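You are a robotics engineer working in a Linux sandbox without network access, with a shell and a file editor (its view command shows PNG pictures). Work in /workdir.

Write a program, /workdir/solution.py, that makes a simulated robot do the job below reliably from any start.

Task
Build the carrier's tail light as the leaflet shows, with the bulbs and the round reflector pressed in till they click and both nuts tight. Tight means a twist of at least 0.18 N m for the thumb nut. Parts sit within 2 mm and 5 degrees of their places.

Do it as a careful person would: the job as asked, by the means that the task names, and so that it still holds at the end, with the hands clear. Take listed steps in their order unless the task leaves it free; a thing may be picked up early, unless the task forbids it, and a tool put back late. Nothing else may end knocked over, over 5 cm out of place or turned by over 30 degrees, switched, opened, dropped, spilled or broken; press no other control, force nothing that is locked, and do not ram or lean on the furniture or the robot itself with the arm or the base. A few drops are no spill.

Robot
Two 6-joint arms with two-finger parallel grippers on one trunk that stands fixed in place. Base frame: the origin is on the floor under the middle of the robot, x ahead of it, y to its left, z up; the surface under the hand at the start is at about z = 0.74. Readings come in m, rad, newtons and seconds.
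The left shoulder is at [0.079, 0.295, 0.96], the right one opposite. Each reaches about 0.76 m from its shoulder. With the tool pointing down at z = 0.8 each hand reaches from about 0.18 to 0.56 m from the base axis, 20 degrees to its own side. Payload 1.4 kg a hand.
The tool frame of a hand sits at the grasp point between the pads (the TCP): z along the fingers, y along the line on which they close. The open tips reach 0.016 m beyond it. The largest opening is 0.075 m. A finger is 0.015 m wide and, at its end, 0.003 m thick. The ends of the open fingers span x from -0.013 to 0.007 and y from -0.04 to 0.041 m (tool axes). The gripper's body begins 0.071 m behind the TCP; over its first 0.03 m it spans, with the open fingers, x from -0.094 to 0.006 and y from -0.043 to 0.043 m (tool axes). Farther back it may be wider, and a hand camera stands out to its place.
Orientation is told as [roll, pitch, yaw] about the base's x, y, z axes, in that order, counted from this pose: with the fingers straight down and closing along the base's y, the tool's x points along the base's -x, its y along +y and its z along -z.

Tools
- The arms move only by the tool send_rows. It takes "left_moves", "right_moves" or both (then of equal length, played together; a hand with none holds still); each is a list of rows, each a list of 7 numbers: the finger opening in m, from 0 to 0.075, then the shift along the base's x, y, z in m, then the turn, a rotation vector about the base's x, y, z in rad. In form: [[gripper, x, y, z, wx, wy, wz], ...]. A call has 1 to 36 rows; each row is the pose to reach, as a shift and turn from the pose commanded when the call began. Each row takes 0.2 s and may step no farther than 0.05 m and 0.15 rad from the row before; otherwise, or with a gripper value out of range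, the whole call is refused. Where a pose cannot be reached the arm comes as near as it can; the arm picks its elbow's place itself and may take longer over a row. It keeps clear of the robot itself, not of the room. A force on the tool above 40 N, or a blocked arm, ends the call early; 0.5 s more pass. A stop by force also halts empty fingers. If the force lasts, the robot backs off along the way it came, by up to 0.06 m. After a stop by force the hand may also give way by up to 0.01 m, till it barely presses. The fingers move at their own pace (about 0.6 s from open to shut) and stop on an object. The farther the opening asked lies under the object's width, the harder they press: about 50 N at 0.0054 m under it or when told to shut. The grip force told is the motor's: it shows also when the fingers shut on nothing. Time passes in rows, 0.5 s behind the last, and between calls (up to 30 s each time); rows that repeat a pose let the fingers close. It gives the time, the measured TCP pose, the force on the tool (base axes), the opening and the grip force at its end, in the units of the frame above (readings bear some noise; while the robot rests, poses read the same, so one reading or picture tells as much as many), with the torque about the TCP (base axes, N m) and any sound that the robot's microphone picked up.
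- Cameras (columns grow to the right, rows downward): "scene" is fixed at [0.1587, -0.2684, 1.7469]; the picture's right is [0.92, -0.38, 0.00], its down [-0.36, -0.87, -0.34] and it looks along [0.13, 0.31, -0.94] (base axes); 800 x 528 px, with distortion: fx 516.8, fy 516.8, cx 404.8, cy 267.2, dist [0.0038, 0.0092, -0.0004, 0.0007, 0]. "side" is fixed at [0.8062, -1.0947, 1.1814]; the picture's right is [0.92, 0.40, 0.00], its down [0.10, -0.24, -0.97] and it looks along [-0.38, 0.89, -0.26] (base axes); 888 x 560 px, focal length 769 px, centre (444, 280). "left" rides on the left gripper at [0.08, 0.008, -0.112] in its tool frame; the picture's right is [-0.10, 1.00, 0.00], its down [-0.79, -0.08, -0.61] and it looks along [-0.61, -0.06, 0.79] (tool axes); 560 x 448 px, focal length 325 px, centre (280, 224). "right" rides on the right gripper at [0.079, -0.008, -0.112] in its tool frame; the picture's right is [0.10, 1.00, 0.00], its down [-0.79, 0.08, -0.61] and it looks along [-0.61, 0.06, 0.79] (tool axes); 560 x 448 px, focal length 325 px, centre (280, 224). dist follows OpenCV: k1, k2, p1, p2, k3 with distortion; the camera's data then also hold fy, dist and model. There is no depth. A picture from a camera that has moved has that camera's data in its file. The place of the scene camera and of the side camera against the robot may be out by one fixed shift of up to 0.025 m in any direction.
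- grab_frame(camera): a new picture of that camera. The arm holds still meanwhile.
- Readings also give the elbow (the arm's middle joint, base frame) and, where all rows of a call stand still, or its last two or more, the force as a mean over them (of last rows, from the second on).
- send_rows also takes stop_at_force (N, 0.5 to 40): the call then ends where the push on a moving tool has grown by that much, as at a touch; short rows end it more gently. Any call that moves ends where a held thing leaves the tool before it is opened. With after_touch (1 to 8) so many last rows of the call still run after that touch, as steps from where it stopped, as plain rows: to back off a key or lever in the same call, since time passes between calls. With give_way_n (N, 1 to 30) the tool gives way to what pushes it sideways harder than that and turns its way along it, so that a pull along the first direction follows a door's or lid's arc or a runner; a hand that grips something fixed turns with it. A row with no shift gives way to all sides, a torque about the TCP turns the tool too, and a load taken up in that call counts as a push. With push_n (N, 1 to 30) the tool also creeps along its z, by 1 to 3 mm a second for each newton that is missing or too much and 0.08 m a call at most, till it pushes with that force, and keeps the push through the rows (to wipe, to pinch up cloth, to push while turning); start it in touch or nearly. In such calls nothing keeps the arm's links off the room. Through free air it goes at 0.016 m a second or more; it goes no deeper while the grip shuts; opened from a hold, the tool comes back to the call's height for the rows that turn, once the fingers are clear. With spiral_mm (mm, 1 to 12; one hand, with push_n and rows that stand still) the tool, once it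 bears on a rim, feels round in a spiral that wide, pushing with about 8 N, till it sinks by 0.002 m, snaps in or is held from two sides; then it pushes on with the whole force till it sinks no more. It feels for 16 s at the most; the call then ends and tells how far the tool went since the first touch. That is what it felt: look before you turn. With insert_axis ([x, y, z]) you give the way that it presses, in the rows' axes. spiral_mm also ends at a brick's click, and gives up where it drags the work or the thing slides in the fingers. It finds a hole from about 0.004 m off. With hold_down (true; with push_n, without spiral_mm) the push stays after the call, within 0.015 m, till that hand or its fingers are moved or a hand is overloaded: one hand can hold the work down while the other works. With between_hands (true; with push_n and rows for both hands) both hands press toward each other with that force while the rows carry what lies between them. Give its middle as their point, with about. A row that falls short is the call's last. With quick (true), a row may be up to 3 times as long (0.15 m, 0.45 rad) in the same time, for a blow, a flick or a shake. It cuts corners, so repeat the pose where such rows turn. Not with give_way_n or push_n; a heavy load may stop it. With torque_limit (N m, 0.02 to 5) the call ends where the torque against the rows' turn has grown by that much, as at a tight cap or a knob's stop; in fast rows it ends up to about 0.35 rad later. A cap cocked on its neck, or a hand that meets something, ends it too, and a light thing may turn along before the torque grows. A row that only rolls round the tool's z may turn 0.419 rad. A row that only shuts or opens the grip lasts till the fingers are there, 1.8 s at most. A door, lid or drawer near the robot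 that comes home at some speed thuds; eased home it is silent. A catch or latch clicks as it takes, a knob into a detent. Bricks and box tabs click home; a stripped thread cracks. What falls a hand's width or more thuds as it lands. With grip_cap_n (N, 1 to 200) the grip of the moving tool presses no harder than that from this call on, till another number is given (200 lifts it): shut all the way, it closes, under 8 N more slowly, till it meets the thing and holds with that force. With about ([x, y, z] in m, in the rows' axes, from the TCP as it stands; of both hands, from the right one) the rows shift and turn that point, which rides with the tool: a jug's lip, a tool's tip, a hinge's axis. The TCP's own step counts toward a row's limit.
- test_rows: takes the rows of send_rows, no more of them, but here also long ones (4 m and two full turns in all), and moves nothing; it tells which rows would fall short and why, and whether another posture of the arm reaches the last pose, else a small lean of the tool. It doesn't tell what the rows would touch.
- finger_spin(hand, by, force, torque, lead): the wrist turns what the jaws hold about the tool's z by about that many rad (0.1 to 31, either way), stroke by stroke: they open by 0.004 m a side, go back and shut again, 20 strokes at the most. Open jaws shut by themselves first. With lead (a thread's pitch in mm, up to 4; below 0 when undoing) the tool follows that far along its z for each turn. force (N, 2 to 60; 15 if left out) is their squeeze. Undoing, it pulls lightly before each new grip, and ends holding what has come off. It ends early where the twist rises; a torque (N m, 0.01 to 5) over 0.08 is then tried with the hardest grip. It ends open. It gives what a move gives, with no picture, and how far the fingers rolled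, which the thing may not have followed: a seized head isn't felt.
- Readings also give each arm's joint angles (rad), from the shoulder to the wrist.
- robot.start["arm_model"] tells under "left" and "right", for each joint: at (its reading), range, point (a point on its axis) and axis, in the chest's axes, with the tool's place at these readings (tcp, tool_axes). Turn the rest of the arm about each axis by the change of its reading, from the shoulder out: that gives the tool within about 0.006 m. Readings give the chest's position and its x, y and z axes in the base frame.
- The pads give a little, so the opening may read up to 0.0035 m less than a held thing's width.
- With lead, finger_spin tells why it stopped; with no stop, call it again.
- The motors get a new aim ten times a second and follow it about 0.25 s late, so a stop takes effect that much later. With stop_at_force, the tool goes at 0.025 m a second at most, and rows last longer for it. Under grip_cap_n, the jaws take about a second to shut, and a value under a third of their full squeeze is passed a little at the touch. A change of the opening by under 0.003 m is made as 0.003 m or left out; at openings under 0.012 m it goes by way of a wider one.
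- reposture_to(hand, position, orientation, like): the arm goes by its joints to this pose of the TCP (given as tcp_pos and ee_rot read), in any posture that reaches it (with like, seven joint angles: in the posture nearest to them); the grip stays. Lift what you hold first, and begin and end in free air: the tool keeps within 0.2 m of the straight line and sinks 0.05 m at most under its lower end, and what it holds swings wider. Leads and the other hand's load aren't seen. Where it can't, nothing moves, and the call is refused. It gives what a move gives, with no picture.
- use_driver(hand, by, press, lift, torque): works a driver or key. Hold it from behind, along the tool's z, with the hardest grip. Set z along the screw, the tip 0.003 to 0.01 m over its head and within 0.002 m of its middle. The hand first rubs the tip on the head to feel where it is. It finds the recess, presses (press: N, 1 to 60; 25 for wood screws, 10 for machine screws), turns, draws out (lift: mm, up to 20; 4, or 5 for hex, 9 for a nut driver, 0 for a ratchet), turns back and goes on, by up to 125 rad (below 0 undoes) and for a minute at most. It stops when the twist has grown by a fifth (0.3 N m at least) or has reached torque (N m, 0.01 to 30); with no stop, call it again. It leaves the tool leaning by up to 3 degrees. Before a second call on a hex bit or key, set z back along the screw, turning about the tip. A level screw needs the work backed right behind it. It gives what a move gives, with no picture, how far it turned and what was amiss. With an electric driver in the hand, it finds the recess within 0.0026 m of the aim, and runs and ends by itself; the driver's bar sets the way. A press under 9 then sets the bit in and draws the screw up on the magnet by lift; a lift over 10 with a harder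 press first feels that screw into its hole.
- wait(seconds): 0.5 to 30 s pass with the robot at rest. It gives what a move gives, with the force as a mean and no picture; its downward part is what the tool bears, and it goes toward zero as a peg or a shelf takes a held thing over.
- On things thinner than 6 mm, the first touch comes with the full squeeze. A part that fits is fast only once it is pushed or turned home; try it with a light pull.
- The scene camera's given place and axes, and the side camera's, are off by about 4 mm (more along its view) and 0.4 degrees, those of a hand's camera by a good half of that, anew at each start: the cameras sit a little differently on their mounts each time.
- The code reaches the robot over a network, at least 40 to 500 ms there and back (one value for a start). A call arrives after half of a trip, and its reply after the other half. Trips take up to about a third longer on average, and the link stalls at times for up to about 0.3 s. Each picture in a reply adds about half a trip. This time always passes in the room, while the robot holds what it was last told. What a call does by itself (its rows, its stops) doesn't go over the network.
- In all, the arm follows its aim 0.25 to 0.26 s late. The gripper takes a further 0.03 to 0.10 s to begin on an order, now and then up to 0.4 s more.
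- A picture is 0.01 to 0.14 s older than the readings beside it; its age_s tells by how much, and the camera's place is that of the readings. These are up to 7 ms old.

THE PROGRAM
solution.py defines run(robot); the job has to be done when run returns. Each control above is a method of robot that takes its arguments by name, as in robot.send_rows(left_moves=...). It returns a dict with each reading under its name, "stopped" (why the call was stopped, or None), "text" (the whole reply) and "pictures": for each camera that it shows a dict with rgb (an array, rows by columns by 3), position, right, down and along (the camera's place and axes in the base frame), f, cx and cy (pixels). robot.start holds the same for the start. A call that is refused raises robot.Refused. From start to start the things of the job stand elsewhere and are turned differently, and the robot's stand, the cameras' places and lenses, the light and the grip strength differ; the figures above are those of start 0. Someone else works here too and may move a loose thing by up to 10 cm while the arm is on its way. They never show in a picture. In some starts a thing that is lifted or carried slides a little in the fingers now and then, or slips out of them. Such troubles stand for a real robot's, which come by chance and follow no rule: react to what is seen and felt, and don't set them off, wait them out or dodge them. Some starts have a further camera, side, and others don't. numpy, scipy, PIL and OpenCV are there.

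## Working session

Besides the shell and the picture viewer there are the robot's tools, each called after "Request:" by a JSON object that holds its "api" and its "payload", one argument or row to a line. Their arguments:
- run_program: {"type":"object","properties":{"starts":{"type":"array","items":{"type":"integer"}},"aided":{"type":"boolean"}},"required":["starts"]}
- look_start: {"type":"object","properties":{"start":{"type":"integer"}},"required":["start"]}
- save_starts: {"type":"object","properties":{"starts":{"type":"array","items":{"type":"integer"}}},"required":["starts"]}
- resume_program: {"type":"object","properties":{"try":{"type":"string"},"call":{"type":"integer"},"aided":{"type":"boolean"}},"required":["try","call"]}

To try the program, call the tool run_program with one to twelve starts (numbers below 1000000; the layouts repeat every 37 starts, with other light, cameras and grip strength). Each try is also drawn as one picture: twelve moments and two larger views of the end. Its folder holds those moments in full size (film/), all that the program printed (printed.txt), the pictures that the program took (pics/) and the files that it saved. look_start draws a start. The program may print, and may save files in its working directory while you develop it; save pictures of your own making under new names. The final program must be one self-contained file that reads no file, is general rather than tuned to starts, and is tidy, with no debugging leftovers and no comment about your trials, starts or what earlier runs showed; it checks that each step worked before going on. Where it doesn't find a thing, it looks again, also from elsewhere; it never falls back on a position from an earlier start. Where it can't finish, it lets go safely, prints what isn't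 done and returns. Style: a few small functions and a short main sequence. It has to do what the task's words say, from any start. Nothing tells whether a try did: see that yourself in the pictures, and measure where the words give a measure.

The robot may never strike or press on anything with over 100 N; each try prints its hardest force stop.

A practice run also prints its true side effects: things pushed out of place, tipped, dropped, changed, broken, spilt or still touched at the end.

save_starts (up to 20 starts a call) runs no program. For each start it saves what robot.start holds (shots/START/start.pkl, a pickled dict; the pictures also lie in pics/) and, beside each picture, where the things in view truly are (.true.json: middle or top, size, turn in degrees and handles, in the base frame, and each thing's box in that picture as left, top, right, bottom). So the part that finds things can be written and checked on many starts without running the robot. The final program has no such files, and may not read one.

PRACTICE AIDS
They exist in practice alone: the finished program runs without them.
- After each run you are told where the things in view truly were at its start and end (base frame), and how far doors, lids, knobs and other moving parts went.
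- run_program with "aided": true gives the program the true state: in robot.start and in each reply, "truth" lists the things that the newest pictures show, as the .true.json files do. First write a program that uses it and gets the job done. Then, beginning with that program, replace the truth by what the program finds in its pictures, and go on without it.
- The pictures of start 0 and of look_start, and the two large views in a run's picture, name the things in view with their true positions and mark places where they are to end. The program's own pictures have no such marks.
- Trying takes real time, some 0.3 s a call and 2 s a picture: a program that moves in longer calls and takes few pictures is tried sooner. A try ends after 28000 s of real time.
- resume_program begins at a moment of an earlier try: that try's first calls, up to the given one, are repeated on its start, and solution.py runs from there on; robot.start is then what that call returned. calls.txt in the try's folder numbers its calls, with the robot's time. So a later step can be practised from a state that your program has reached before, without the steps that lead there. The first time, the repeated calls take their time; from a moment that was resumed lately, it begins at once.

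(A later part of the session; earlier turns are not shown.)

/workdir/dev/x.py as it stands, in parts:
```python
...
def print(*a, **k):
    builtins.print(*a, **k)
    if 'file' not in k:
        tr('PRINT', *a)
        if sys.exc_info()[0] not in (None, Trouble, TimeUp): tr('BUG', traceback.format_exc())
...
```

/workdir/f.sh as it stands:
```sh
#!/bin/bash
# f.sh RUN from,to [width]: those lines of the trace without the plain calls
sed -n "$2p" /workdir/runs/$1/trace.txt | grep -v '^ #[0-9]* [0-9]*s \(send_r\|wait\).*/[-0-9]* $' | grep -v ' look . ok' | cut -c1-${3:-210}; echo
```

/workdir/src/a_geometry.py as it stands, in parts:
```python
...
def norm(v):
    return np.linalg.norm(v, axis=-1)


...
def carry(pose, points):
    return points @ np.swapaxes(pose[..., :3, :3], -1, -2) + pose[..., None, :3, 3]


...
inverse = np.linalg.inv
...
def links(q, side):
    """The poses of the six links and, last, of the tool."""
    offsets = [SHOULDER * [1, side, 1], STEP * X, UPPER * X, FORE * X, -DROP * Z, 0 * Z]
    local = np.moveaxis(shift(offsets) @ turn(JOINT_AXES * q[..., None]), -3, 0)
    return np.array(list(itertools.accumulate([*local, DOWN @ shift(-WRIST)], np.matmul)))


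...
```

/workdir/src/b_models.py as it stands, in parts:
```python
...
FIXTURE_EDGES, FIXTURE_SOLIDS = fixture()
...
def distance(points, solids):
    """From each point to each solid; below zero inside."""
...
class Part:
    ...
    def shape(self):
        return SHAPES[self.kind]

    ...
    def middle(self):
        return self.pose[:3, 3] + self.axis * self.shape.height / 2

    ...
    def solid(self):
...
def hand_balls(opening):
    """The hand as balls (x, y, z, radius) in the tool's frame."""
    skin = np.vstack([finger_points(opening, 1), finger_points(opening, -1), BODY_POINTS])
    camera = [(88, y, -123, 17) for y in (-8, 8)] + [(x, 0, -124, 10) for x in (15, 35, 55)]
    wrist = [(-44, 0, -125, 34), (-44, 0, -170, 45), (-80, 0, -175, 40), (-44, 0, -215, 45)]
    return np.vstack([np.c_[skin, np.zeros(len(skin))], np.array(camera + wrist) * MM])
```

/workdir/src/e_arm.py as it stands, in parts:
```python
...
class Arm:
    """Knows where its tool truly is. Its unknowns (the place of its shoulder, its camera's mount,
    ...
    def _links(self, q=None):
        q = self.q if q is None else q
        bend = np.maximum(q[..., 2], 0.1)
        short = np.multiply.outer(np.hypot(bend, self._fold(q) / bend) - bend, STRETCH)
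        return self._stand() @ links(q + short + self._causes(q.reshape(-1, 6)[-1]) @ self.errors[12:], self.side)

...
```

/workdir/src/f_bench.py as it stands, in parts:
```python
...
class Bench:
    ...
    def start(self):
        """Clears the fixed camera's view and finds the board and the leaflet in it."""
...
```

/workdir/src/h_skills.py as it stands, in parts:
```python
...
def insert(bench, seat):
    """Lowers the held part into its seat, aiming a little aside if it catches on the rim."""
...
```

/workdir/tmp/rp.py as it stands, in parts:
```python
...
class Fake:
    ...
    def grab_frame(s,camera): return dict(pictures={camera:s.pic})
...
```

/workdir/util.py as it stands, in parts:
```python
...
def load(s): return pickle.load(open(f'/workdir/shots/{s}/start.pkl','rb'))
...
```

```bash
cd /workdir && grep -n 'met something' runs/036_*/trace.txt | cut -c1-150; ./f.sh 036_start35 395,428 200; ./f.sh 036_start19 630,690 200;  ./f.sh 036_start31 735,790 200
```

```text
runs/036_start19/trace.txt:660:PRINT trying again: the bulb met something on its way down
runs/036_start19/trace.txt:1732:PRINT trying again: the fingers met something over the nut
runs/036_start26/trace.txt:1588:PRINT trying again: the fingers met something over the lens
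runs/036_start31/trace.txt:759:PRINT trying again: the bulb met something on its way down
runs/036_start35/trace.txt:427:PRINT trying again: the fingers met something over the bulb
runs/036_start6/trace.txt:2042:PRINT trying again: the fingers met something over the nut
   examined bulb white [26.9 -309.9 768.1] tilt 1 belief 0.73 moved 0.2 ['bulb[27.0 -310.0 767.0] t0 z[0.749, 0.785]']
PLAN bulb[26.9 -310.2 750.1] ax(0.0 0.7) white -> bulb[0.0 -112.0 769.0] ax(0.0 0.0) right cost 1.1 lean 0 width 19 tool z [-0.0, -0.01, -1.0]
   hover belief bulb 0.78 [26.9 -310.1 768.1]
   approached [26.0 -310.3 778.1] miss [0.3 0.1 5.5]
PRINT trying again: the fingers met something over the bulb

   in hand bulb[-28.4 -0.1 25.3] ax(66.3 -0.4) moved [0.7 -0.4 0.6] belief 0.38  mid [-136.0 -277.0 790.9] tilt 89 ['bulb[-135.0 -277.0 790.0] t90 z[0.778, 0.801]']
   in hand bulb[-28.4 -0.2 25.2] ax(66.9 -0.3) moved [0.1 -0.1 0.1] belief 0.34  mid [-158.9 -294.8 783.0] tilt 11 ['bulb[-159.0 -294.0 781.0] t10 z[0.761, 0.8]']
   approached [-159.5 -293.1 754.1] miss [-0.5 0.1 7.5]
   touched down from [-0.5 0.1 11.5] miss [-0.5 -0.2 12.2] BLOCKED
PRINT trying again: the bulb met something on its way down
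   in hand bulb[-28.3 -0.2 25.0] ax(67.0 -0.2) moved [0.1 -0.0 -0.2] belief 0.50 OFF 3.3 mid [-161.6 -289.9 805.1] tilt 5 ['bulb[-162.0 -289.0 802.0] t5 z[0.783, 0.822]']
   in hand bulb[-28.5 -0.2 24.6] ax(67.7 -0.3) moved [-0.2 0.0 -0.2] belief 0.23 OFF 3.0 mid [-91.6 -168.6 770.4] tilt 91 ['bulb[-89.0 -168.0 769.0] t90 z[0.757, 0.781]']
   approached [-73.1 -163.8 762.3] miss [0.2 -0.2 -2.3]
   touched down from [0.2 -0.2 1.7] miss [1.6 -0.2 0.9] 
CHECKPOINT 553 bulb4 cpu 58
   examined bulb white [-111.5 -49.0 758.4] tilt 89 belief 0.64 moved 0.7 ['bulb[-112.0 -49.0 759.0] t90 z[0.747, 0.77]']
   examined reflector red [-71.8 -351.5 749.7] tilt 0 belief 0.79 moved 0.5 []
PLAN bulb[-114.1 -31.2 757.9] ax(8.2 -81.6) white -> bulb[-160.0 -290.0 749.0] ax(0.0 0.0) right cost 3.9 lean 50 width 19 tool z [-0.09, 0.62, -0.78]

   approached [-99.7 -178.5 753.5] miss [-0.3 0.4 5.6]
 #609 819s send_r r n3 [1.2 1.9 -10.0]  tcp[382.1 -192.3 801.1] F[-5.5 -4.   4.3] T-0.04 w17.4/33 the right forearm leant on something, up to 12 N
   touched down from [-0.3 0.4 9.6] miss [0.4 0.4 10.6] BLOCKED
PRINT trying again: the bulb met something on its way down
 #610 820s send_r r n2 [0.0 0.0 0.0]  tcp[381.8 -191.5 800.9] F[-2.2 -2.3  4.1] T-0.01 w17.4/34 the right forearm leant on something, up to 7 N
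   in hand bulb[-21.5 0.2 29.5] ax(51.6 -0.6) moved [0.4 -0.0 -0.3] belief 0.31  mid [-99.0 -178.6 779.1] tilt 3 ['bulb[-99.0 -179.0 777.0] t3 z[0.758, 0.796]']
 #612 828s send_r r n36 [-1.6 93.1 17.0]  tcp[381.2 -98.4 806.2] F[0.2 0.1 2.5] T0.00 w17.4/34 the right forearm leant on something, up to 6 N
   in hand bulb[-21.7 0.2 29.4] ax(51.6 -0.6) moved [-0.2 0.0 -0.1] belief 0.52  mid [-92.3 -67.9 780.0] tilt 10 ['bulb[-92.0 -68.0 778.0] t10 z[0.758, 0.797]']
   approached [-88.4 -72.7 754.1] miss [0.0 -0.2 -0.2]
   touched down from [0.0 -0.2 3.8] miss [-1.0 1.5 1.2] 
CHECKPOINT 624 bulb3 cpu 80
   examined bulb white [-88.1 -72.1 767.9] tilt 0 belief 0.64 moved 4.9 ['bulb[-88.0 -72.0 767.0] t0 z[0.749, 0.785]']
   examined reflector red [-141.9 -111.0 757.8] tilt 0 belief 0.74 moved 0.2 []
```

```bash
cd /workdir && grep -n 'leant\|rammed\|bump\|struck' runs/03[2-6]_*/trace.txt | cut -c1-220; echo; cat runs/03[2-6]_*/trace.txt | grep '^ #[0-9]* [0-9]*s' | sed 's/.*w[-0-9.]*\/[-0-9]* //' | sed 's/[0-9.]\+/N/g' | sort | uniq -c | sort -rn | cut -c1-220 | head -30
```

```text
runs/036_start31/trace.txt:757: #609 819s send_r r n3 [1.2 1.9 -10.0]  tcp[382.1 -192.3 801.1] F[-5.5 -4.   4.3] T-0.04 w17.4/33 the right forearm leant on something, up to 12 N
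runs/036_start31/trace.txt:760: #610 820s send_r r n2 [0.0 0.0 0.0]  tcp[381.8 -191.5 800.9] F[-2.2 -2.3  4.1] T-0.01 w17.4/34 the right forearm leant on something, up to 7 N
runs/036_start31/trace.txt:763: #612 828s send_r r n36 [-1.6 93.1 17.0]  tcp[381.2 -98.4 806.2] F[0.2 0.1 2.5] T0.00 w17.4/34 the right forearm leant on something, up to 6 N

  30788 
    155 stops so far: N, the hardest at N N
    114 heard: snap
      6 stopped in row N (right hand): the held thing left the tool; the commanded pose is now the measured one
      4 left hand out of reach, approached as far as the arm can: row N (row N: the arm would meet the robot's body; short by N m and N rad)
      3 the right forearm leant on something, up to N N
      3 right hand out of reach, approached as far as the arm can: row N (row N: the arm would meet the robot's body; short by N m and N rad)
      2 stops so far: N, the hardest at N N | stopped in row N (right hand): the force on the tool passed its limit at N N (the readings are from after the stop); the commanded pose is now the measured one
      1 stops so far: N, the hardest at N N | stopped in row N (right hand): the arm was blocked; the commanded pose is now the measured one
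```

```bash
cd /workdir && cat src/a_geometry.py; sed -n 1,120p src/b_models.py
```

```text
import itertools
from contextlib import suppress
from copy import copy
from dataclasses import dataclass, field, replace
from functools import cached_property, lru_cache

import cv2
import numpy as np
from scipy import ndimage
from scipy.spatial.transform import Rotation

MM, DEG = 1e-3, np.pi / 180
X, Y, Z = np.eye(3)


# ------------------------------------------------------------------ poses

def norm(v):
    return np.linalg.norm(v, axis=-1)


def unit(v):
    return v / np.maximum(norm(v), 1e-12)[..., None]


def dot(a, b):
    return (a * b).sum(-1)


def angle(a, b):
    return np.arccos(np.clip(dot(a, b), -1, 1))


def shift(v):
    v = np.asarray(v, float)
    pose = np.tile(np.eye(4), v.shape[:-1] + (1, 1))
    pose[..., :3, 3] = v
    return pose


def turn(axis, by=1.0):
    v = np.multiply.outer(by, axis)
    pose = shift(0 * v)
    pose[..., :3, :3] = Rotation.from_rotvec(v.reshape(-1, 3)).as_matrix().reshape(*v.shape, 3)
    return pose


def frame(origin, axis, toward=X + 0.01 * Y):
    """The pose at origin with its z along axis and its x on the side of toward."""
    y = unit(np.cross(axis, toward + 1e-9 * Y))
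    pose = shift(origin)
    pose[:3, :3] = np.c_[np.cross(y, axis), y, axis]
    return pose


def carry(pose, points):
    return points @ np.swapaxes(pose[..., :3, :3], -1, -2) + pose[..., None, :3, 3]


def nudge(pose, step):
    """The pose shifted by step[:3] and turned about its own origin by step[3:]."""
    return shift(pose[:3, 3] + step[:3]) @ turn(step[3:]) @ shift(-pose[:3, 3]) @ pose


def between(a, b):
    """The step that nudges pose a to pose b."""
    return np.r_[b[:3, 3] - a[:3, 3], Rotation.from_matrix(b[:3, :3] @ a[:3, :3].T).as_rotvec()]


inverse = np.linalg.inv
DOWN = turn(Y, np.pi)


# ------------------------------------------------------------------ arm kinematics
# Joints: heading, upper arm's elevation, elbow bend, wrist bend, side swing, roll.

SIDES = {'left': 1, 'right': -1}
SHOULDER = np.array([0.06, 0.3, 0.96])
STEP, UPPER, FORE, DROP = 0.02, 0.264, 0.2522, 0.074
WRIST = np.array([-0.0439, 0, -0.1662])
JOINT_AXES = np.array([Z, -Y, Y, -Y, X, Z])
JOINT_MIN = np.array([-2.0, -0.45, 0.12, -0.17, -1.5, -2.05])
JOINT_MAX = np.array([2.0, 2.6, 2.75, 2.8, 1.5, 2.05])
# The robot keeps each hand, taken as these balls (x, y, z, radius), clear of its trunk and of that arm.
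HAND_BULK = np.array([(x, side * y, z, radius) for side in (1, -1) for x, y, z, radius in (
    (-1, 38, 4, 17), (-15, 37, -43, 35), (-11, 41, -63, 35), (-76, 46, -67, 30), (-44, 10, -170, 54), (78, 6, -130, 31))]) * MM
TRUNK_CORNER, ARM_RADIUS = np.array([0.152, 0.426, 0.855]), 0.038


def links(q, side):
    """The poses of the six links and, last, of the tool."""
    offsets = [SHOULDER * [1, side, 1], STEP * X, UPPER * X, FORE * X, -DROP * Z, 0 * Z]
    local = np.moveaxis(shift(offsets) @ turn(JOINT_AXES * q[..., None]), -3, 0)
    return np.array(list(itertools.accumulate([*local, DOWN @ shift(-WRIST)], np.matmul)))


def joints(tool, side):
    """The joint angles for tool poses; the elbow's bend is zero for those out of reach."""
    x, y, z = (tool[..., :3, k] for k in range(3))
    wrist = tool[..., :3, 3] + tool[..., :3, :3] @ WRIST - SHOULDER * [1, side, 1]
    heading = np.arctan2(wrist[..., 1], wrist[..., 0])
    c, s = np.cos(heading), np.sin(heading)
    lean = np.arctan2(c * z[..., 0] + s * z[..., 1], -z[..., 2])
    swing = np.arcsin(np.clip(c * z[..., 1] - s * z[..., 0], -1, 1))
    ahead = np.stack([np.cos(lean) * c, np.cos(lean) * s, np.sin(lean)], -1)
    roll = np.arctan2(-dot(y, ahead), -dot(x, ahead))
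    out = norm(wrist[..., :2]) - STEP - DROP * np.sin(lean)
    up = wrist[..., 2] + DROP * np.cos(lean)
    bend = np.arccos(np.clip((out ** 2 + up ** 2 - UPPER ** 2 - FORE ** 2) / (2 * UPPER * FORE), -1, 1))
    rise = np.arctan2(up, out) + np.arctan2(FORE * np.sin(bend), UPPER + FORE * np.cos(bend))
    return np.stack([heading, rise, bend, lean - rise + bend, swing, roll], -1)


def body_gap(q, side):
    """How far the hand is from the robot's trunk, shoulder and upper arm."""
    poses = links(q, side)
    points, (column, shoulder, elbow) = carry(poses[6], HAND_BULK[:, :3]), poses[:3, ..., None, :3, 3]
    gaps = norm(np.maximum(points * [1, side, 1] - TRUNK_CORNER, 0))
    for start, run in ((column, -0.16 * Z), (shoulder, elbow - shoulder)):
        along = np.clip(dot(points - start, run) / dot(run, run), 0, 1)
        gaps = np.minimum(gaps, norm(points - start - along[..., None] * run) - ARM_RADIUS)
    return (gaps - HAND_BULK[:, 3]).min(-1)
from a_geometry import *


# ------------------------------------------------------------------ what the things look like
# All places are in the board's frame: the origin lies on the floor under the middle of the
# housing, x points across the housing toward the leaflet, y along it to the left.

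TABLE, BOARD, HOUSING = 0.740, 0.749, 0.7626
BOARD_X, BOARD_Y = (-0.1923, 0.1361), 0.3292
SOCKETS = 0.056 * np.arange(2, -3, -1)
STUDS, THREAD_PITCH = (0.168, -0.168), 0.001
SOCKET_TOP, STUD_TOP, TAB_TOP, TAB_X = 0.7804, 0.787, 0.7635, -0.057
RACKS = ((0.027, 3), (-0.028, 2))
RACK_Y, RACK_PITCH, RACK_TOP = -0.268, 0.042, 0.759
# Where the foot of each kind of part is when it is home, from left to right.
SEATS = {'cup': [(0, y, 0.769) for y in SOCKETS], 'bulb': [(0, y, 0.769) for y in SOCKETS],
         'lens': [(0, y, 0.763) for y in SOCKETS], 'bezel': [(0, 0, 0.766)], 'nut': [(0, y, 0.775) for y in STUDS],
         'reflector': [(TAB_X, 0, 0.756)]}
BEZEL_REST = np.array([0.097, 0, 0.759])


def line_edge(a, b, outward, rounding, face):
    """Edge points, one a row: place, direction, the side face's normal, the rounding radius and,
    where the side face differs in shade from the top, its height."""
    a, b = np.array(a), np.array(b)
    count = max(2, int(norm(b - a) / (5 * MM)))
    points = a + np.outer(np.arange(count) + 0.5, b - a) / count - rounding * (outward + Z)
    return np.c_[points, np.tile([*unit(b - a), *outward, rounding, face], (count, 1))]


def ring_edge(x, y, z, radius, face=0.0):
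    """The top edge of a boss or, with a radius below zero, of a hole."""
    count = int(8 + abs(radius) / MM)
    around = (np.arange(count) + 0.5) * 2 * np.pi / count
    out = np.c_[np.cos(around), np.sin(around), 0 * around]
    return np.c_[[x, y, z] + radius * out, np.cross(Z, out), out, 0 * around, 0 * around + face]


def box_edges(x0, x1, y0, y1, z, face=0.0, rounding=0.0, corner=2 * MM):
    sides = [((x, y0 + corner, z), (x, y1 - corner, z), normal) for x, normal in ((x0, -X), (x1, X))]
    sides += [((x0 + corner, y, z), (x1 - corner, y, z), normal) for y, normal in ((y0, -Y), (y1, Y))]
    return np.vstack([line_edge(*side, rounding, face) for side in sides])


def block(x0, x1, y0, y1, top):
    """An upright solid as a row: middle, half sizes, turn, rounding radius, top, slope of the top."""
    return [(x0 + x1) / 2, (y0 + y1) / 2, (x1 - x0) / 2, (y1 - y0) / 2, 0, 0, top, 0]


def post(x, y, radius, top):
    return [x, y, 0, 0, 0, radius, top, 0]


def fixture():
    """The edges and the solids of the board with the housing in its cleats."""
    boxes = [(*BOARD_X, -BOARD_Y, BOARD_Y, BOARD)]
    boxes += [(x - 0.0142, x + 0.0142, RACK_Y - half, RACK_Y + half, RACK_TOP)
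              for x, holes in RACKS for half in [holes * RACK_PITCH / 2 - 0.0037]]
    for side in (1, -1):
        boxes += [(*sorted([0.034 * s, 0.0425 * s]), *sorted([0.0841 * side, 0.1575 * side]), 0.7536)
                  for s in (1, -1)]
        boxes += [(-0.0193, 0.0193, *sorted([0.187 * side, 0.1957 * side]), 0.7536)]
    housing, tab = (-0.033, 0.033, -0.186, 0.186, HOUSING), (-0.079, -0.028, -0.025, 0.025, 0.755)
    posts = [(0, y, SOCKET_TOP, 0.011) for y in SOCKETS] + [(0, y, STUD_TOP, 0.002) for y in STUDS]
    posts += [(TAB_X, 0, TAB_TOP, 0.0107), (-0.093, -0.27, 0.758, 0.01)]
    posts += [(0.0901 - 0.072 * (k // 2), 0.302 - 0.068 * (k % 2), 0.7505, 0.0104) for k in range(5)]
    holes = [(0, y, SOCKET_TOP, -0.0077) for y in SOCKETS] + [(TAB_X, 0, TAB_TOP, -0.0045)]
    holes += [(x, RACK_Y + RACK_PITCH * (k - (n - 1) / 2), RACK_TOP, -0.0077) for x, n in RACKS for k in range(n)]
    edges = [box_edges(*box, face=box[4] - BOARD or BOARD - TABLE) for box in boxes]
    edges += [box_edges(-0.1907, -0.1773, -0.055, 0.055, BOARD, face=1)]
    edges += [box_edges(*housing, 0, 3 * MM, 6 * MM), box_edges(*tab, 0, 2 * MM, 4 * MM)]
    edges += [ring_edge(x, y, z, r, face=z - BOARD + 4 * MM) for x, y, z, r in posts + holes]
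    rails = [(0.0685, 0.1245, y - 0.0035, y + 0.0035, BEZEL_REST[2]) for y in (0.085, -0.085)]
    solids = [block(*box) for box in boxes + rails + [housing, tab]] + [post(x, y, max(r, 5 * MM), z) for x, y, z, r in posts]
    return np.vstack(edges), np.array(solids)


FIXTURE_EDGES, FIXTURE_SOLIDS = fixture()
# The table, and the space that the tray of cloths and the folded shirt take beside the board.
FURNITURE = [block(-2, 2, -2, 2, TABLE), block(0.028, 0.32, 0.367, 0.8, 0.782), block(0.06, 0.3, 0.41, 0.8, 0.88),
             block(0.025, 0.38, -0.8, -0.367, 0.772)]


def silhouette(edges, eye):
    """Those edge points that show as one clear line, with their directions."""
    sight = unit(eye - edges[:, :3])
    facing = dot(sight, edges[:, 6:9])
    clear = (facing < 0) | (facing * edges[:, 10] > 0.008 * norm(eye - edges[:, :3]))
    edges, sight = edges[clear], sight[clear]
    out = unit(np.cross(edges[:, 3:6], sight))
    out *= np.sign(dot(out, edges[:, 6:9] + Z))[:, None]
    return edges[:, :3] + out * edges[:, 9:10], edges[:, 3:6]


def distance(points, solids):
    """From each point to each solid; below zero inside."""
    x, y, half_x, half_y, yaw, radius, top, slope = solids.T.astype(np.float32)
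    points = points[..., None, :].astype(np.float32)
    dx, dy, c, s = points[..., 0] - x, points[..., 1] - y, np.cos(yaw), np.sin(yaw)
    u, v = abs(c * dx + s * dy) - half_x, abs(c * dy - s * dx) - half_y
    beside = np.sqrt(np.maximum(u, 0) ** 2 + np.maximum(v, 0) ** 2) + np.minimum(np.maximum(u, v), 0) - radius
    above = (points[..., 2] - top - slope * (c * dx + s * dy)) / np.sqrt(1 + slope ** 2)
    return np.where((beside > 0) & (above > 0), np.sqrt(beside ** 2 + above ** 2), np.maximum(beside, above))


def hidden(points, eye, solids):
    """Whether a solid stands between the eye and each point."""
    steps = np.r_[2, 4, 7, 11, 16, 23, 31, 40, 52, 66, 85:400:25] * MM
    rays = points[:, None] + steps[:, None] * unit(eye - points)[:, None]
    inside = (rays[..., 2] < solids[:, 6].max(initial=0)) & (steps < norm(eye - points)[:, None])
    inside[inside] = (distance(rays[inside], solids) < -0.3 * MM).any(1)
    return inside.any(1)


def ground(points):
    on_board = (BOARD_X[0] < points[..., 0]) & (points[..., 0] < BOARD_X[1]) & (abs(points[..., 1]) < BOARD_Y)
    return np.where(on_board, BOARD, TABLE)


class Shape:
```

```bash
cd /workdir && sed -n 120,274p src/b_models.py; cat dv.py | head -40
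```

```text
class Shape:
    """A turned part. Its section runs from the foot round the outside to the top, as
    (radius, height) in mm, with a third number where the corner shows as a line."""

    def __init__(self, *section):
        self.section = np.array([corner[:2] for corner in section]) * MM
        self.marked = [len(corner) > 2 for corner in section]
        self.radius, self.height = self.section.max(0)
        self.inside = np.zeros((400, 400), np.uint8)
        cv2.fillPoly(self.inside, [np.round(self.section * 4000).astype(np.int32) + [0, 1]], 1)

    @lru_cache(maxsize=None)
    def outline(self, degrees):
        """The points and directions of its lines, seen from the x side, so far off its axis."""
        eye = self.height / 2 * Z + 0.2 * (np.sin(degrees * DEG) * X + np.cos(degrees * DEG) * Z)
        runs = np.roll(self.section, -1, 0) - self.section
        normals = unit(runs[:, ::-1] * [1, -1])
        points, directions, sources = [], [], []
        for k, (r, z) in enumerate(self.section):
            ring = ring_edge(0, 0, z, r)
            before, after = (dot(eye - ring[:, :3], n[0] * ring[:, 6:9] + n[1] * Z) > 0 for n in normals[[k - 1, k]])
            convex = normals[k - 1] @ runs[k] < 0
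            shows = (r > 0) & ((convex & (before != after)) | (self.marked[k] & before & after))
            points += [*ring[shows, :3]]
            directions += [*ring[shows, 3:6]]
            cosine = (r - normals[k, 1] * (eye[2] - z) / max(normals[k, 0], 1e-9)) / max(eye[0], 1e-9)
            if normals[k, 0] > 0 and abs(cosine) < 1:
                count = int(norm(runs[k]) / (3 * MM) + 0.5)
                for side, i in itertools.product((1, -1), range(count)):
                    plane = np.array([[cosine, side * np.sqrt(1 - cosine ** 2), 0], Z])
                    points.append((self.section[k] + runs[k] * (i + 0.5) / count) @ plane)
                    directions.append(unit(runs[k]) @ plane)
            sources += [k] * (len(points) - len(sources))
        points, directions = np.array(points), np.array(directions)
        rays = points[:, None] + np.arange(1, 60, 0.7)[:, None] * MM * unit(eye - points)[:, None]
        cells = np.clip(np.stack([rays[..., 2] * 4000 + 1.5, norm(rays[..., :2]) * 4000 + 1.5]), 0, 399).astype(int)
        seen = self.inside[cells[0], cells[1]].sum(1) < 3
        points, directions, sources = points[seen], directions[seen], np.array(sources)[seen]
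        sight = unit(points - eye)
        normals = unit(np.cross(directions, sight))
        gaps = 0.2 * (sight[:, None] - sight)
        alike = (norm(gaps) < 3 * MM) & (abs(dot(gaps, normals)) < 1.2 * MM) & (abs(normals @ normals.T) > 0.9)
        single = ~(alike & (sources[:, None] < sources)).any(1)
        return points[single], directions[single]


SHAPES = {
    'cup': Shape((11.6, 0, 1), (14.3, 0, 1), (14.3, 7, 1), (18.1, 15, 1), (18.1, 22, 1), (16, 22, 1), (16, 15), (11.8, 7)),
    'bulb': Shape((0, 0), (6.3, 0), (7.2, 1), (7.2, 15, 1), (9.3, 16), (9.3, 29), (7.6, 33), (4, 35.2), (0, 36)),
    'lens': Shape((21, 0, 1), (26.4, 0), (26.4, 2.7, 1), (23.6, 2.7), (22.5, 46.5, 1), (0, 48), (0, 45), (21, 45)),
    'nut': Shape((3.3, 0, 1), (7, 0, 1), (7, 8, 1), (12.2, 8, 1), (12.2, 19, 1), (3, 19, 1)),
    'reflector': Shape((0, 0), (4, 0), (4, 8), (20, 8), (20, 17, 1), (17.5, 17, 1), (0, 18)),
}


class Bezel:
    """The flat frame; its own x runs across it and its origin is in the middle of its underside."""
    width, length, height, radius = 0.058, 0.3666, 0.009, 0.185
    edges = np.vstack([box_edges(-width / 2, width / 2, -length / 2, length / 2, height, height, corner=12 * MM)]
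                      + [ring_edge(0, y, 0.009, -0.0242, 0.009) for y in SOCKETS]
                      + [ring_edge(0, y, 0.009, -0.0033, 0.009) for y in STUDS])


class Leaflet:
    """The leaning sheet; its origin is in the middle of its foot."""
    width, length, height, radius = 0.15, 0.42, 0.258, 0.25
    edges = box_edges(0, 0.298, -0.21, 0.21, 0, face=1)
    edges[:, :9] = (edges[:, :9].reshape(-1, 3) @ turn(Y, -60 * DEG)[:3, :3].T).reshape(-1, 9)


SHAPES.update(bezel=Bezel(), leaflet=Leaflet())


@dataclass(eq=False)
class Part:
    kind: str
    pose: np.ndarray
    colour: str = ''
    seated: bool = False
    mishaps: int = 0
    doubted: bool = False

    @property
    def shape(self):
        return SHAPES[self.kind]

    @property
    def axis(self):
        return self.pose[:3, 2]

    @property
    def middle(self):
        return self.pose[:3, 3] + self.axis * self.shape.height / 2

    @property
    def marks(self):
        """The points of its foot that have to come over their places."""
        return carry(self.pose, np.outer([1, -1], SOCKETS[0] * Y) if self.kind == 'bezel' else 0 * X)

    @property
    def near_seat(self):
        return norm((self.pose[:3, 3] - SEATS[self.kind])[:, :2]).min() < 0.015

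    def at(self, pose):
        return replace(self, pose=pose)

    def lines(self, eye):
        if self.kind in ('bezel', 'leaflet'):
            pose = self.pose
            points, directions = silhouette(self.shape.edges, carry(inverse(pose), eye)[0])
        else:
            pose = frame(self.pose[:3, 3], self.axis, eye - self.middle)
            points, directions = self.shape.outline(2 * round(angle(unit(eye - self.middle), self.axis) / DEG / 2))
        return carry(pose, points), directions @ pose[:3, :3].T

    def balls(self):
        """Points on its skin, as balls of no size."""
        if self.kind == 'bezel':
            points = self.shape.edges[::6, :3] * [1, 1, 0]
        else:
            rims = self.shape.section[cv2.convexHull(self.shape.section.astype(np.float32), returnPoints=False)[:, 0]]
            points = np.vstack([ring_edge(0, 0, z, r)[::3, :3] for r, z in rims if r])
        return np.c_[carry(self.pose, points), np.zeros(len(points))]

    def solid(self):
        shape, (x, y, z) = self.shape, self.middle
        yaw = np.arctan2(*self.pose[1::-1, 0])
        if self.kind == 'bezel':
            return [x, y, shape.width / 2, shape.length / 2, yaw, 0, z + shape.height / 2, 0]
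        if self.kind == 'leaflet':
            x, y, _ = carry(self.pose, shape.width / 2 * X)[0]
            return [x, y, shape.width / 2, shape.length / 2, yaw, 0, z, shape.height / shape.width]
        flat = norm(self.axis[:2])
        top = self.pose[2, 3] + (shape.section @ [flat, self.axis[2]]).max()
        length = max(flat * shape.height / 2 - 0.4 * flat * shape.radius, 0)
        return [x, y, length, 0, np.arctan2(*self.axis[1::-1]), shape.radius, top, 0]


# The finger by its height along the tool: z, x of its back edge, thickness (mm).
FINGER = np.array([(16, -6, 3), (11, -11, 3.7), (5, -17, 5), (-3, -24, 7), (-10, -30, 9), (-17, -36, 11), (-25, -43, 13),
                   (-33, -50, 15.5), (-40, -56, 18), (-45, -66, 20), (-50, -77, 22), (-56, -88, 24), (-71, -94, 27)]) * MM
BODY_POINTS = np.array(list(itertools.product(np.linspace(-94, 6, 4), np.linspace(-43, 43, 5), (-71, -101)))) * MM


def finger_points(opening, side):
    return np.array([(x, side * (opening / 2 + share * thick), z) for z, back, thick in FINGER
                     for x, share in ((back, 0), (back, 0.5), (back, 1), (back / 2, 1), (7 * MM, 0), (7 * MM, 1))])


def hand_balls(opening):
    """The hand as balls (x, y, z, radius) in the tool's frame."""
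    skin = np.vstack([finger_points(opening, 1), finger_points(opening, -1), BODY_POINTS])
    camera = [(88, y, -123, 17) for y in (-8, 8)] + [(x, 0, -124, 10) for x in (15, 35, 55)]
    wrist = [(-44, 0, -125, 34), (-44, 0, -170, 45), (-80, 0, -175, 40), (-44, 0, -215, 45)]
    return np.vstack([np.c_[skin, np.zeros(len(skin))], np.array(camera + wrist) * MM])
"""offline helpers for logs written by dev/log.py"""
import sys,glob,pickle,time; sys.path[:0]=['/workdir/src']
from util import save,truth,load
from util import grid as sheet
import importlib,os
for f in sorted(glob.glob('/workdir/src/[a-z]_*.py')): globals().update(vars(importlib.import_module(os.path.basename(f)[:-3])))
__name__='dv'
np.set_printoptions(precision=1,suppress=True,linewidth=200)
def unpack(d):
    v=View(dict(rgb=cv2.imdecode(d['png'],1),f=d['f'],cx=d['centre'][0]+.5,cy=d['centre'][1]+.5),d['pose']); v.open=cv2.imdecode(d['open'],0); v.d=d; v.tool=d['tool']; v.located=d['located']; return v
def log(run): return pickle.load(open(f'/workdir/runs/{run}/log.pkl','rb'))
def dots(im,uv,c=(0,255,0),r=1.):
    for u in uv:
        if abs(u).max()<1e4: cv2.circle(im,tuple((u*8).round().astype(int)),int(8*r),c,-1,cv2.LINE_AA,3)
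    return im
def close(v,c,half,parts=(),n=240,label='',fix=False):
    m=v.pixels(c); sc=n/(2*half*v.f/norm(v.eye-c)); A=np.array([[sc,0,n/2-sc*m[0]],[0,sc,n/2-sc*m[1]]]); im=cv2.warpAffine(v.rgb,A,(n,n),flags=cv2.INTER_CUBIC)
    if fix: dots(im,v.pixels(shown(silhouette(FIXTURE_EDGES,v.eye),v,FIXTURE_SOLIDS)[0])@A[:,:2].T+A[:,2],(255,0,255),1.2)
    for p,col in zip(parts,[(0,255,0),(0,200,255),(255,255,0)]*9): dots(im,v.pixels(p.lines(v.eye)[0])@A[:,:2].T+A[:,2],col,1.2)
    cv2.putText(im,str(label),(2,14),0,.45,(0,255,255)); return im
RUNS={0:'006_start0',**{s:f'007_start{s}' for s in (1,6,13,19,20,26,27,29,33,34,36)}}
def survey_views(s):
    D=log(RUNS[s])['views']; bad={19:(5,6,7),6:(15,)}.get(s,())
    return [unpack(d) for k,d in enumerate(D) if d['located'] and k not in (0,9)+bad]
def true_parts(s):
    T=truth(s%37); o=np.array([t['centre'] for t in T if t['name']=='lens bezel'][0])*[1,1,0]-[.097,0,0]
    return [dict(t,kind=t['name'].split()[-1],at=np.array(t['centre'])-o) for t in T]
def mosaic(V,z=.757,res=.001):
    xs=np.arange(.33,-.27,-res); ys=np.arange(.45,-.45,-res)
    P=np.stack(np.meshgrid(xs,ys,[z],indexing='ij'),-1)[:,:,0]
    best=np.full(P.shape[:2],-9.); M=np.zeros(P.shape,np.uint8)
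    for v in V:
        uv=v.pixels(P).astype(np.float32); ok=v.sample(v.open,uv)>0
        sc=np.where(ok,unit(v.eye-P)[...,2],-9); im=cv2.remap(v.rgb,uv,None,cv2.INTER_LINEAR)
        M[sc>best]=im[sc>best]; best=np.maximum(best,sc)
    return M
def close_cases(starts=(37,38,50,56,66,71,73)):
    for s in starts:
        L=log(f'008_start{s}'); T=true_parts(s); P=[Part(*p) for p in L['parts']]
        for kind,colour,mid,nums in L['pairs']:
```

```bash
cd /workdir && cat > tmp/p2.py <<'E'
import sys; sys.path.insert(0,'src')
from i_job import *
import pickle
np.set_printoptions(precision=3,suppress=True,linewidth=200)
for l in open('runs/036_start31/lags.txt'):
    a=l.split()
    if int(a[0]) in range(603,615):
        q=np.array(a[-6:],float); P=links(q,int(a[1]))
        print(a[0],a[3],a[4],q,'\n   ',*[p[:3,3] for p in P[2:]], P[6][:3,2])
d=pickle.load(open('runs/036_start31/ck/624.pkl','rb'))[1]
print(d['arms'][1]['base'][:3,3])
E
./py tmp/p2.py; ls runs/036_start31 runs/036_start31/film | head -40
```

```text
603 centre approach [ 0.665  0.404  0.988 -0.124 -0.595  0.599] 
    [ 0.267 -0.138  1.064] [ 0.432 -0.008  0.925] [ 0.394 -0.038  0.869] [ 0.394 -0.038  0.869] [ 0.38  -0.194  0.798] [-0.077 -0.773 -0.629]
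604 centre approach [ 0.665  0.405  0.986 -0.117 -0.597  0.601] 
    [ 0.267 -0.138  1.064] [ 0.432 -0.008  0.925] [ 0.395 -0.037  0.869] [ 0.395 -0.037  0.869] [ 0.381 -0.193  0.797] [-0.072 -0.771 -0.633]
605 follow slide [ 0.666  0.402  0.981 -0.119 -0.597  0.6  ] 
    [ 0.267 -0.138  1.063] [ 0.433 -0.007  0.925] [ 0.395 -0.037  0.868] [ 0.395 -0.037  0.868] [ 0.381 -0.193  0.797] [-0.071 -0.771 -0.633]
606 centre approach [ 0.667  0.403  0.981 -0.125 -0.597  0.599] 
    [ 0.267 -0.137  1.063] [ 0.433 -0.007  0.926] [ 0.395 -0.036  0.869] [ 0.395 -0.036  0.869] [ 0.381 -0.192  0.798] [-0.072 -0.772 -0.631]
607 follow slide [ 0.667  0.398  0.973 -0.132 -0.596  0.598] 
    [ 0.267 -0.137  1.062] [ 0.433 -0.006  0.925] [ 0.396 -0.036  0.869] [ 0.396 -0.036  0.869] [ 0.381 -0.192  0.799] [-0.075 -0.774 -0.629]
608 centre approach [ 0.668  0.398  0.97  -0.14  -0.598  0.595] 
    [ 0.267 -0.137  1.062] [ 0.433 -0.006  0.926] [ 0.395 -0.036  0.87 ] [ 0.395 -0.036  0.87 ] [ 0.381 -0.192  0.8  ] [-0.075 -0.777 -0.625]
609 follow slide [ 0.665  0.387  0.95  -0.161 -0.598  0.597] 
    [ 0.268 -0.137  1.06 ] [ 0.436 -0.005  0.925] [ 0.397 -0.035  0.87 ] [ 0.397 -0.035  0.87 ] [ 0.382 -0.192  0.801] [-0.083 -0.781 -0.62 ]
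610 grip free_hand [ 0.667  0.386  0.949 -0.16  -0.598  0.596] 
    [ 0.268 -0.136  1.06 ] [ 0.435 -0.004  0.925] [ 0.397 -0.035  0.869] [ 0.397 -0.035  0.869] [ 0.382 -0.192  0.801] [-0.081 -0.781 -0.62 ]
613 follow fly [ 0.193  0.968  1.989  1.251  0.67  -1.764] 
    [ 0.226 -0.267  1.178] [ 0.356 -0.242  0.962] [ 0.372 -0.239  0.89 ] [ 0.372 -0.239  0.89 ] [ 0.377 -0.098  0.792] [ 0.056  0.644 -0.763]
[-0.46  0.03  0.  ]
runs/036_start31:
calls.txt
ck
film
film.png
lags.txt
pics
printed.txt
solution.py
trace.txt
views

runs/036_start31/film:
00_0s.png
01_47s.png
02_149s.png
03_236s.png
04_363s.png
05_692s.png
06_855s.png
07_1173s.png
08_1444s.png
09_1778s.png
10_2426s.png
11_2617s.png
```

```bash
cd /workdir && cat > tmp/p3.py <<'E'
from dv import *
np.set_printoptions(precision=3)
class R: pass
d=pickle.load(open('runs/036_start31/ck/624.pkl','rb'))[1]
arm=Arm.__new__(Arm); vars(arm).update(d['arms'][1])
parts=[Part(*p) for p in d['parts']]
q=np.array([ 0.665,0.387,0.95,-0.161,-0.598,0.597]); P=arm._links(q)
print(P[:,:3,3]); print('axes of link 3',P[3][:3,:3].T)
for p in parts:
    g=distance(P[4][:3,3][None],np.array([p.solid()]))[0,0]
    if g<.12: print(p.kind,p.middle,p.seated,'%.3f'%g, 'rel in link3',carry(inverse(P[3]),p.pose[:3,3]+p.shape.height*p.axis))
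# least wrist gaps over all logged runs
for run in sorted(glob.glob('runs/03[26]_*')):
    cks=sorted(int(os.path.basename(f)[:-4]) for f in glob.glob(run+'/ck/*.pkl'))
    D={c:pickle.load(open(f'{run}/ck/{c}.pkl','rb'))[1] for c in cks}
    best=[]
    for l in open(run+'/lags.txt'):
        a=l.split(); n=int(a[0]); c=max([c for c in cks if c<=n],default=None)
        if c is None: continue
        q=np.array(a[-6:],float); arm=Arm.__new__(Arm); vars(arm).update(D[c]['arms'][0 if a[1]=='1' else 1])
        w=arm._links(q)[4][:3,3]
        S=np.array([*D[c]['room'],*FIXTURE_SOLIDS,*(Part(*p).solid() for p in D[c]['parts'])])
        g=distance(w[None],S)[0]; best.append((round(float(g.min()),3),n,int(g.argmin()),a[4]))
    print(run[5:],sorted(best)[0],[b for b in sorted(best) if abs(b[1]-sorted(best)[0][1])>20][0])
E
./py tmp/p3.py
```

```text
[[-0.41  -0.275  0.96 ]
 [-0.394 -0.263  0.96 ]
 [-0.201 -0.114  1.06 ]
 [-0.031  0.014  0.924]
 [-0.07  -0.016  0.869]
 [-0.07  -0.016  0.869]
 [-0.097 -0.17   0.796]]
axes of link 3 [[ 0.598  0.45  -0.664]
 [-0.607  0.795 -0.008]
 [ 0.524  0.408  0.748]]
lens [-0.167  0.012  0.773] False 0.103 rel in link3 [[ 0.002  0.082 -0.167]]
cup [0.    0.056 0.78 ] True 0.113 rel in link3 [[ 0.126  0.016 -0.066]]
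cup [0.   0.   0.78] True 0.094 rel in link3 [[ 0.101 -0.029 -0.089]]
cup [ 0.    -0.056  0.78 ] True 0.099 rel in link3 [[ 0.075 -0.073 -0.112]]
bulb [-0.091 -0.068  0.77 ] False 0.093 rel in link3 [[ 0.018 -0.025 -0.166]]
032_start17 (0.071, 253, 2, 'slide') (0.075, 530, 35, 'slide')
032_start18 (0.079, 519, 35, 'slide') (0.079, 651, 35, 'let_go')
032_start21 (0.083, 733, 5, 'slide') (0.085, 587, 5, 'approach')
032_start22 (0.089, 501, 2, 'approach') (0.097, 256, 2, 'approach')
032_start23 (0.088, 406, 5, 'slide') (0.091, 191, 2, 'fly')
032_start24 (0.101, 431, 2, 'approach') (0.102, 810, 0, 'slide')
032_start25 (0.099, 595, 5, 'slide') (0.1, 346, 50, 'approach')
032_start28 (0.104, 194, 2, 'approach') (0.105, 491, 5, 'look_at')
032_start30 (0.09, 133, 2, 'fly') (0.098, 46, 2, 'fly')
032_start53 (0.082, 792, 36, 'let_go') (0.091, 484, 36, 'take')
036_start13 (0.096, 897, 38, 'approach') (0.097, 1024, 38, 'approach')
036_start19 (0.084, 60, 2, 'fly') (0.096, 272, 5, 'look_at')
036_start26 (0.091, 395, 5, 'slide') (0.098, 973, 5, 'fly')
036_start31 (0.084, 163, 2, 'fly') (0.093, 208, 2, 'fly')
036_start32 (0.097, 287, 2, 'slide') (0.106, 769, 3, 'take')
036_start33 (0.079, 494, 5, 'slide') (0.093, 145, 2, 'fly')
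036_start35 (0.094, 119, 2, 'slide') (0.097, 232, 2, 'approach')
036_start36 (0.078, 1517, 5, 'slide') (0.093, 207, 2, 'take')
036_start6 (0.09, 916, 5, 'slide') (0.099, 217, 2, 'fly')
036_start9 (0.091, 1547, 44, 'slide') (0.092, 875, 5, 'slide')
```

```bash
cd /workdir && cat > tmp/p3.py <<'E'
from dv import *
np.set_printoptions(precision=3,suppress=True)
for l in open('runs/036_start31/lags.txt'):
    a=l.split()
    if int(a[0]) in range(599,613):
        v=np.array(a[5:],float).reshape(4,6); print(a[0],a[3],'aim',v[2],'lag',(v[2]-v[3])*1e3)
d=pickle.load(open('runs/036_start31/ck/624.pkl','rb'))[1]
arm=Arm.__new__(Arm); vars(arm).update(d['arms'][1])
q=np.array([ 0.665,0.387,0.95,-0.161,-0.598,0.597]); P=arm._links(q)
B=hand_balls(.018); W=carry(P[6],B[:,:3])
parts=[Part(*p) for p in d['parts']]
S=np.array([*d['room'],*FIXTURE_SOLIDS,*(p.solid() for p in parts)])
g=distance(W,S)-B[:,3:]
for k in np.argsort(g.min(1))[:12]: print(B[k],W[k],g[k].min(),g[k].argmin())
print([ (p.kind,p.middle.round(3).tolist()) for p in parts if norm(p.middle[:2]-[-.08,-.08])<.12])
a,b=P[2][:3,3],P[3][:3,3]
t=np.clip((W-a)@(b-a)/((b-a)@(b-a)),0,1); gg=norm(W-a-t[:,None]*(b-a))-B[:,3]
for k in np.argsort(gg)[:4]: print('forearm',B[k],gg[k],t[k])
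E
./py tmp/p3.py; sed -n 725,757p runs/036_start31/trace.txt | cut -c1-200
```

```text
599 follow aim [ 0.664  0.422  1.014 -0.079 -0.595  0.599] lag [-2.21  2.9   9.33 10.17 -1.03  1.27]
600 centre aim [ 0.664  0.422  1.014 -0.1   -0.599  0.599] lag [-1.47  7.28 14.46  8.13 -6.36  1.18]
601 centre aim [ 0.664  0.422  1.014 -0.097 -0.603  0.599] lag [ 0.21  8.82 18.46 10.93 -9.3   1.63]
602 follow aim [ 0.664  0.41   0.997 -0.095 -0.596  0.599] lag [-3.01  3.78 14.59  8.1  -0.79  0.43]
603 centre aim [ 0.664  0.41   0.997 -0.125 -0.601  0.599] lag [-0.83  5.32  9.39 -1.23 -6.    0.02]
604 centre aim [ 0.664  0.41   0.997 -0.114 -0.603  0.599] lag [-0.76  5.09 10.84  2.89 -6.58 -1.78]
605 follow aim [ 0.665  0.402  0.99  -0.11  -0.602  0.599] lag [-1.    0.3   8.31  9.03 -4.94 -0.46]
606 centre aim [ 0.665  0.402  0.99  -0.123 -0.603  0.599] lag [-2.22 -0.43  8.74  1.14 -6.02  0.23]
607 follow aim [ 0.665  0.393  0.982 -0.111 -0.602  0.599] lag [-2.09 -5.14  9.22 21.5  -6.42  0.48]
608 centre aim [ 0.665  0.393  0.982 -0.132 -0.606  0.599] lag [-2.8  -5.55 11.44  8.17 -7.23  4.05]
609 follow aim [ 0.666  0.367  0.966 -0.114 -0.604  0.596] lag [  1.42 -20.37  16.48  46.96  -6.26  -0.91]
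610 grip aim [ 0.666  0.367  0.966 -0.114 -0.604  0.596] lag [ -1.01 -19.87  16.68  46.54  -6.22   0.53]
[-0.088  0.009 -0.056  0.   ] [-0.091 -0.07   0.764] -0.008473359979689121 51
[-0.088  0.021 -0.056  0.   ] [-0.102 -0.068  0.765] 0.0015674466267228127 51
[-0.077  0.009 -0.05   0.   ] [-0.092 -0.082  0.769] 0.002268037758767605 51
[-0.094  0.009 -0.071  0.   ] [-0.088 -0.055  0.769] 0.0025456491857767105 51
[-0.094  0.022 -0.071  0.   ] [-0.1   -0.053  0.77 ] 0.006475535221397877 51
[-0.094 -0.043 -0.071  0.   ] [-0.037 -0.063  0.768] 0.006558057852089405 17
[-0.094  0.    -0.071  0.   ] [-0.079 -0.056  0.769] 0.0066851237788796425 51
[-0.094  0.022 -0.071  0.   ] [-0.101 -0.053  0.77 ] 0.0071633355692029 51
[-0.077  0.02  -0.05   0.   ] [-0.103 -0.08   0.769] 0.007340137846767902 51
[-0.061  0.    -0.071  0.   ] [-0.082 -0.078  0.795] 0.007391364313662052 51
[-0.088 -0.009 -0.056  0.   ] [-0.073 -0.073  0.764] 0.007561367936432362 51
[-0.061  0.022 -0.071  0.   ] [-0.103 -0.074  0.795] 0.009026749059557915 51
[('reflector', [-0.142, -0.111, 0.758]), ('cup', [0.0, 0.0, 0.78]), ('cup', [0.0, -0.056, 0.78]), ('cup', [0.0, -0.112, 0.78]), ('bulb', [0.0, -0.112, 0.787]), ('bulb', [-0.091, -0.068, 0.77])]
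forearm [-0.044  0.    -0.215  0.045] -0.004696508689880599 0.9804089926006343
forearm [-0.044  0.    -0.17   0.045] 0.024925046033717826 0.9563476999736809
forearm [-0.08   0.    -0.175  0.04 ] 0.04481942495836832 1.0
forearm [-0.044  0.    -0.125  0.034] 0.07614084257680497 0.9322864073467275
 #581 789s send_r r n1 [0.8 -0.8 0.2]  tcp[365.3 -277.5 766.8] F[-0.5 -0.7  1. ] T-0.01 w25.9/0 
 #582 790s send_r r n1 [0.7 0.9 0.5]  tcp[366.5 -277.4 766.7] F[-3.3  1.6  3.6] T-0.10 w25.9/0 
   approached [-103.2 -242.0 759.0] miss [0.4 -0.1 0.7]
 #583 792s send_r r n2 [0.0 0.0 0.0] {'grip_cap_n': 40} tcp[366.4 -276.9 766.5] F[ 0.  -0.4  1.4] T-0.04 w17.6/34 
 #584 793s send_r r n4 [6.4 -0.2 36.0]  tcp[370.5 -277.5 798.5] F[-0.2  0.4 -2.5] T-0.02 w17.6/34 
 #585 look r ok tool [-105.5 -247.6 800.5] corr [-0.6 -0.2 0.0] n 278 0.79
   in hand bulb[-22.1 0.3 29.8] ax(51.9 -0.6) moved [-0.1 -0.0 -0.2] belief 0.45  mid [-91.8 -235.9 791.1] tilt 91 ['bulb[-90.0 -235.0 791.0] t90 z[0.779, 0.802]']
 #586 798s send_r r n18 [7.9 85.7 0.8]  tcp[381.0 -191.1 804.5] F[2.  0.2 0.1] T-0.03 w17.6/33 
 #587 look r ok tool [-97.5 -168.6 799.2] corr [0.0 0.3 -0.0] n 223 0.83
   in hand bulb[-22.2 0.2 29.5] ax(53.0 -0.6) moved [0.1 -0.1 -0.0] belief 0.27  mid [-98.7 -176.6 780.7] tilt 7 ['bulb[-99.0 -177.0 779.0] t5 z[0.76, 0.798]']
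 #588 799s send_r r n1 [-1.3 -3.0 5.3]  tcp[379.6 -193.5 807.1] F[0.  0.  0.9] T-0.01 w17.4/34 
 #589 800s send_r r n1 [0.4 -0.4 0.6]  tcp[379.7 -193.6 807.1] F[-0.4  0.2 -0.2] T0.00 w17.4/34 
 #590 801s send_r r n1 [0.4 -0.3 0.6]  tcp[380.4 -194.9 809.0] F[-1.2 -0.3 -0.6] T-0.07 w17.4/33 
 #591 802s send_r r n1 [-0.5 1.3 -2.3]  tcp[379.7 -193.8 807.9] F[-2.1 -0.6  1.6] T-0.03 w17.4/34 
 #592 803s send_r r n2 [1.4 1.2 -6.5]  tcp[380.7 -192.5 801.3] F[-2.7 -4.4  1. ] T0.04 w17.4/33 
 #593 804s send_r r n1 [-0.9 -1.3 2.4]  tcp[379.8 -194.1 801.8] F[ 5.7  6.2 -4.6] T-0.05 w17.4/34 
 #594 805s send_r r n1 [0.3 0.2 -0.4]  tcp[379.1 -193.8 801.4] F[-0.8 -1.4  0. ] T-0.01 w17.4/34 
 #595 806s send_r r n1 [0.8 0.3 -0.5]  tcp[379.4 -193.8 801.0] F[-6.6 -4.8  1.8] T-0.03 w17.4/34 
 #596 806s send_r r n1 [0.6 0.2 -0.3]  tcp[380.4 -193.3 801.1] F[-1.2 -1.3 -0.4] T0.01 w17.4/34 
 #597 807s send_r r n1 [-1.2 -1.1 2.1]  tcp[379.5 -194.2 803.0] F[-1.8 -1.4  0.6] T-0.01 w17.4/34 
 #598 808s send_r r n1 [0.6 0.5 -0.9]  tcp[380.1 -193.7 802.3] F[-3.1 -2.5  0.8] T-0.05 w17.4/33 
 #599 809s send_r r n2 [0.6 1.8 -8.4]  tcp[381.1 -191.8 796.0] F[-0.8  0.2  0.7] T-0.01 w17.4/33 
 #600 810s send_r r n1 [-1.5 -1.9 3.6]  tcp[379.7 -193.1 797.8] F[-0.5 -0.8 -0.6] T-0.04 w17.4/34 
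 #601 811s send_r r n1 [0.7 -0.0 -0.0]  tcp[380.5 -193.2 797.7] F[-1.8 -2.4  0.8] T-0.03 w17.4/33 
 #602 812s send_r r n1 [1.4 2.2 -3.6]  tcp[382.8 -190.3 795.7] F[ 5.7  6.1 -2.5] T-0.04 w17.4/33 
 #603 813s send_r r n1 [-2.3 -2.7 5.2]  tcp[379.7 -193.7 798.2] F[-3.9 -3.5  1.7] T0.04 w17.4/33 
 #604 814s send_r r n1 [1.4 0.8 -1.5]  tcp[381.0 -193.0 797.4] F[-0.5 -1.7  0.4] T-0.02 w17.4/33 
 #605 815s send_r r n1 [0.8 0.9 -2.6]  tcp[381.4 -192.5 797.2] F[-2.2 -2.6  0.9] T-0.07 w17.4/33 
 #606 816s send_r r n1 [-1.2 -1.1 2.2]  tcp[380.9 -192.4 798.3] F[0.5 1.8 0.8] T0.03 w17.4/33 
 #607 817s send_r r n1 [1.6 1.5 -4.4]  tcp[381.1 -192.0 798.5] F[-5.9 -4.9  3.2] T-0.01 w17.4/33 
 #608 818s send_r r n1 [-1.7 -1.8 3.6]  tcp[380.9 -192.1 800.2] F[ 5.   3.6 -2.9] T0.02 w17.4/34 
   approached [-99.7 -178.5 753.5] miss [-0.3 0.4 5.6]
 #609 819s send_r r n3 [1.2 1.9 -10.0]  tcp[382.1 -192.3 801.1] F[-5.5 -4.   4.3] T-0.04 w17.4/33 the right forearm leant on something, up to 12 N
```

```bash
cd /workdir && sed -n 605,613p runs/036_start31/calls.txt | cut -c1-200; ls runs/036_start31/pics | head -5; cp solution.py tmp/solution_keep.py; cat > solution.py <<'E'
import cv2
def run(robot):
    print(robot.start['text'][-1500:])
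    for cam in ('scene', 'side', 'right'):
        try:
            cv2.imwrite(f'now_{cam}.png', robot.grab_frame(camera=cam)['pictures'][cam]['rgb'][..., ::-1])
        except Exception as e:
            print(cam, e)
E
```

```text
605 814.8 s send_rows
606 815.7 s send_rows
607 816.6 s send_rows
608 817.5 s send_rows
609 818.8 s send_rows
610 819.9 s send_rows
611 820.0 s grab_frame
612 828.3 s send_rows
613 829.2 s send_rows
000_left.json
000_left.png
000_right.json
000_right.png
000_scene.json
```

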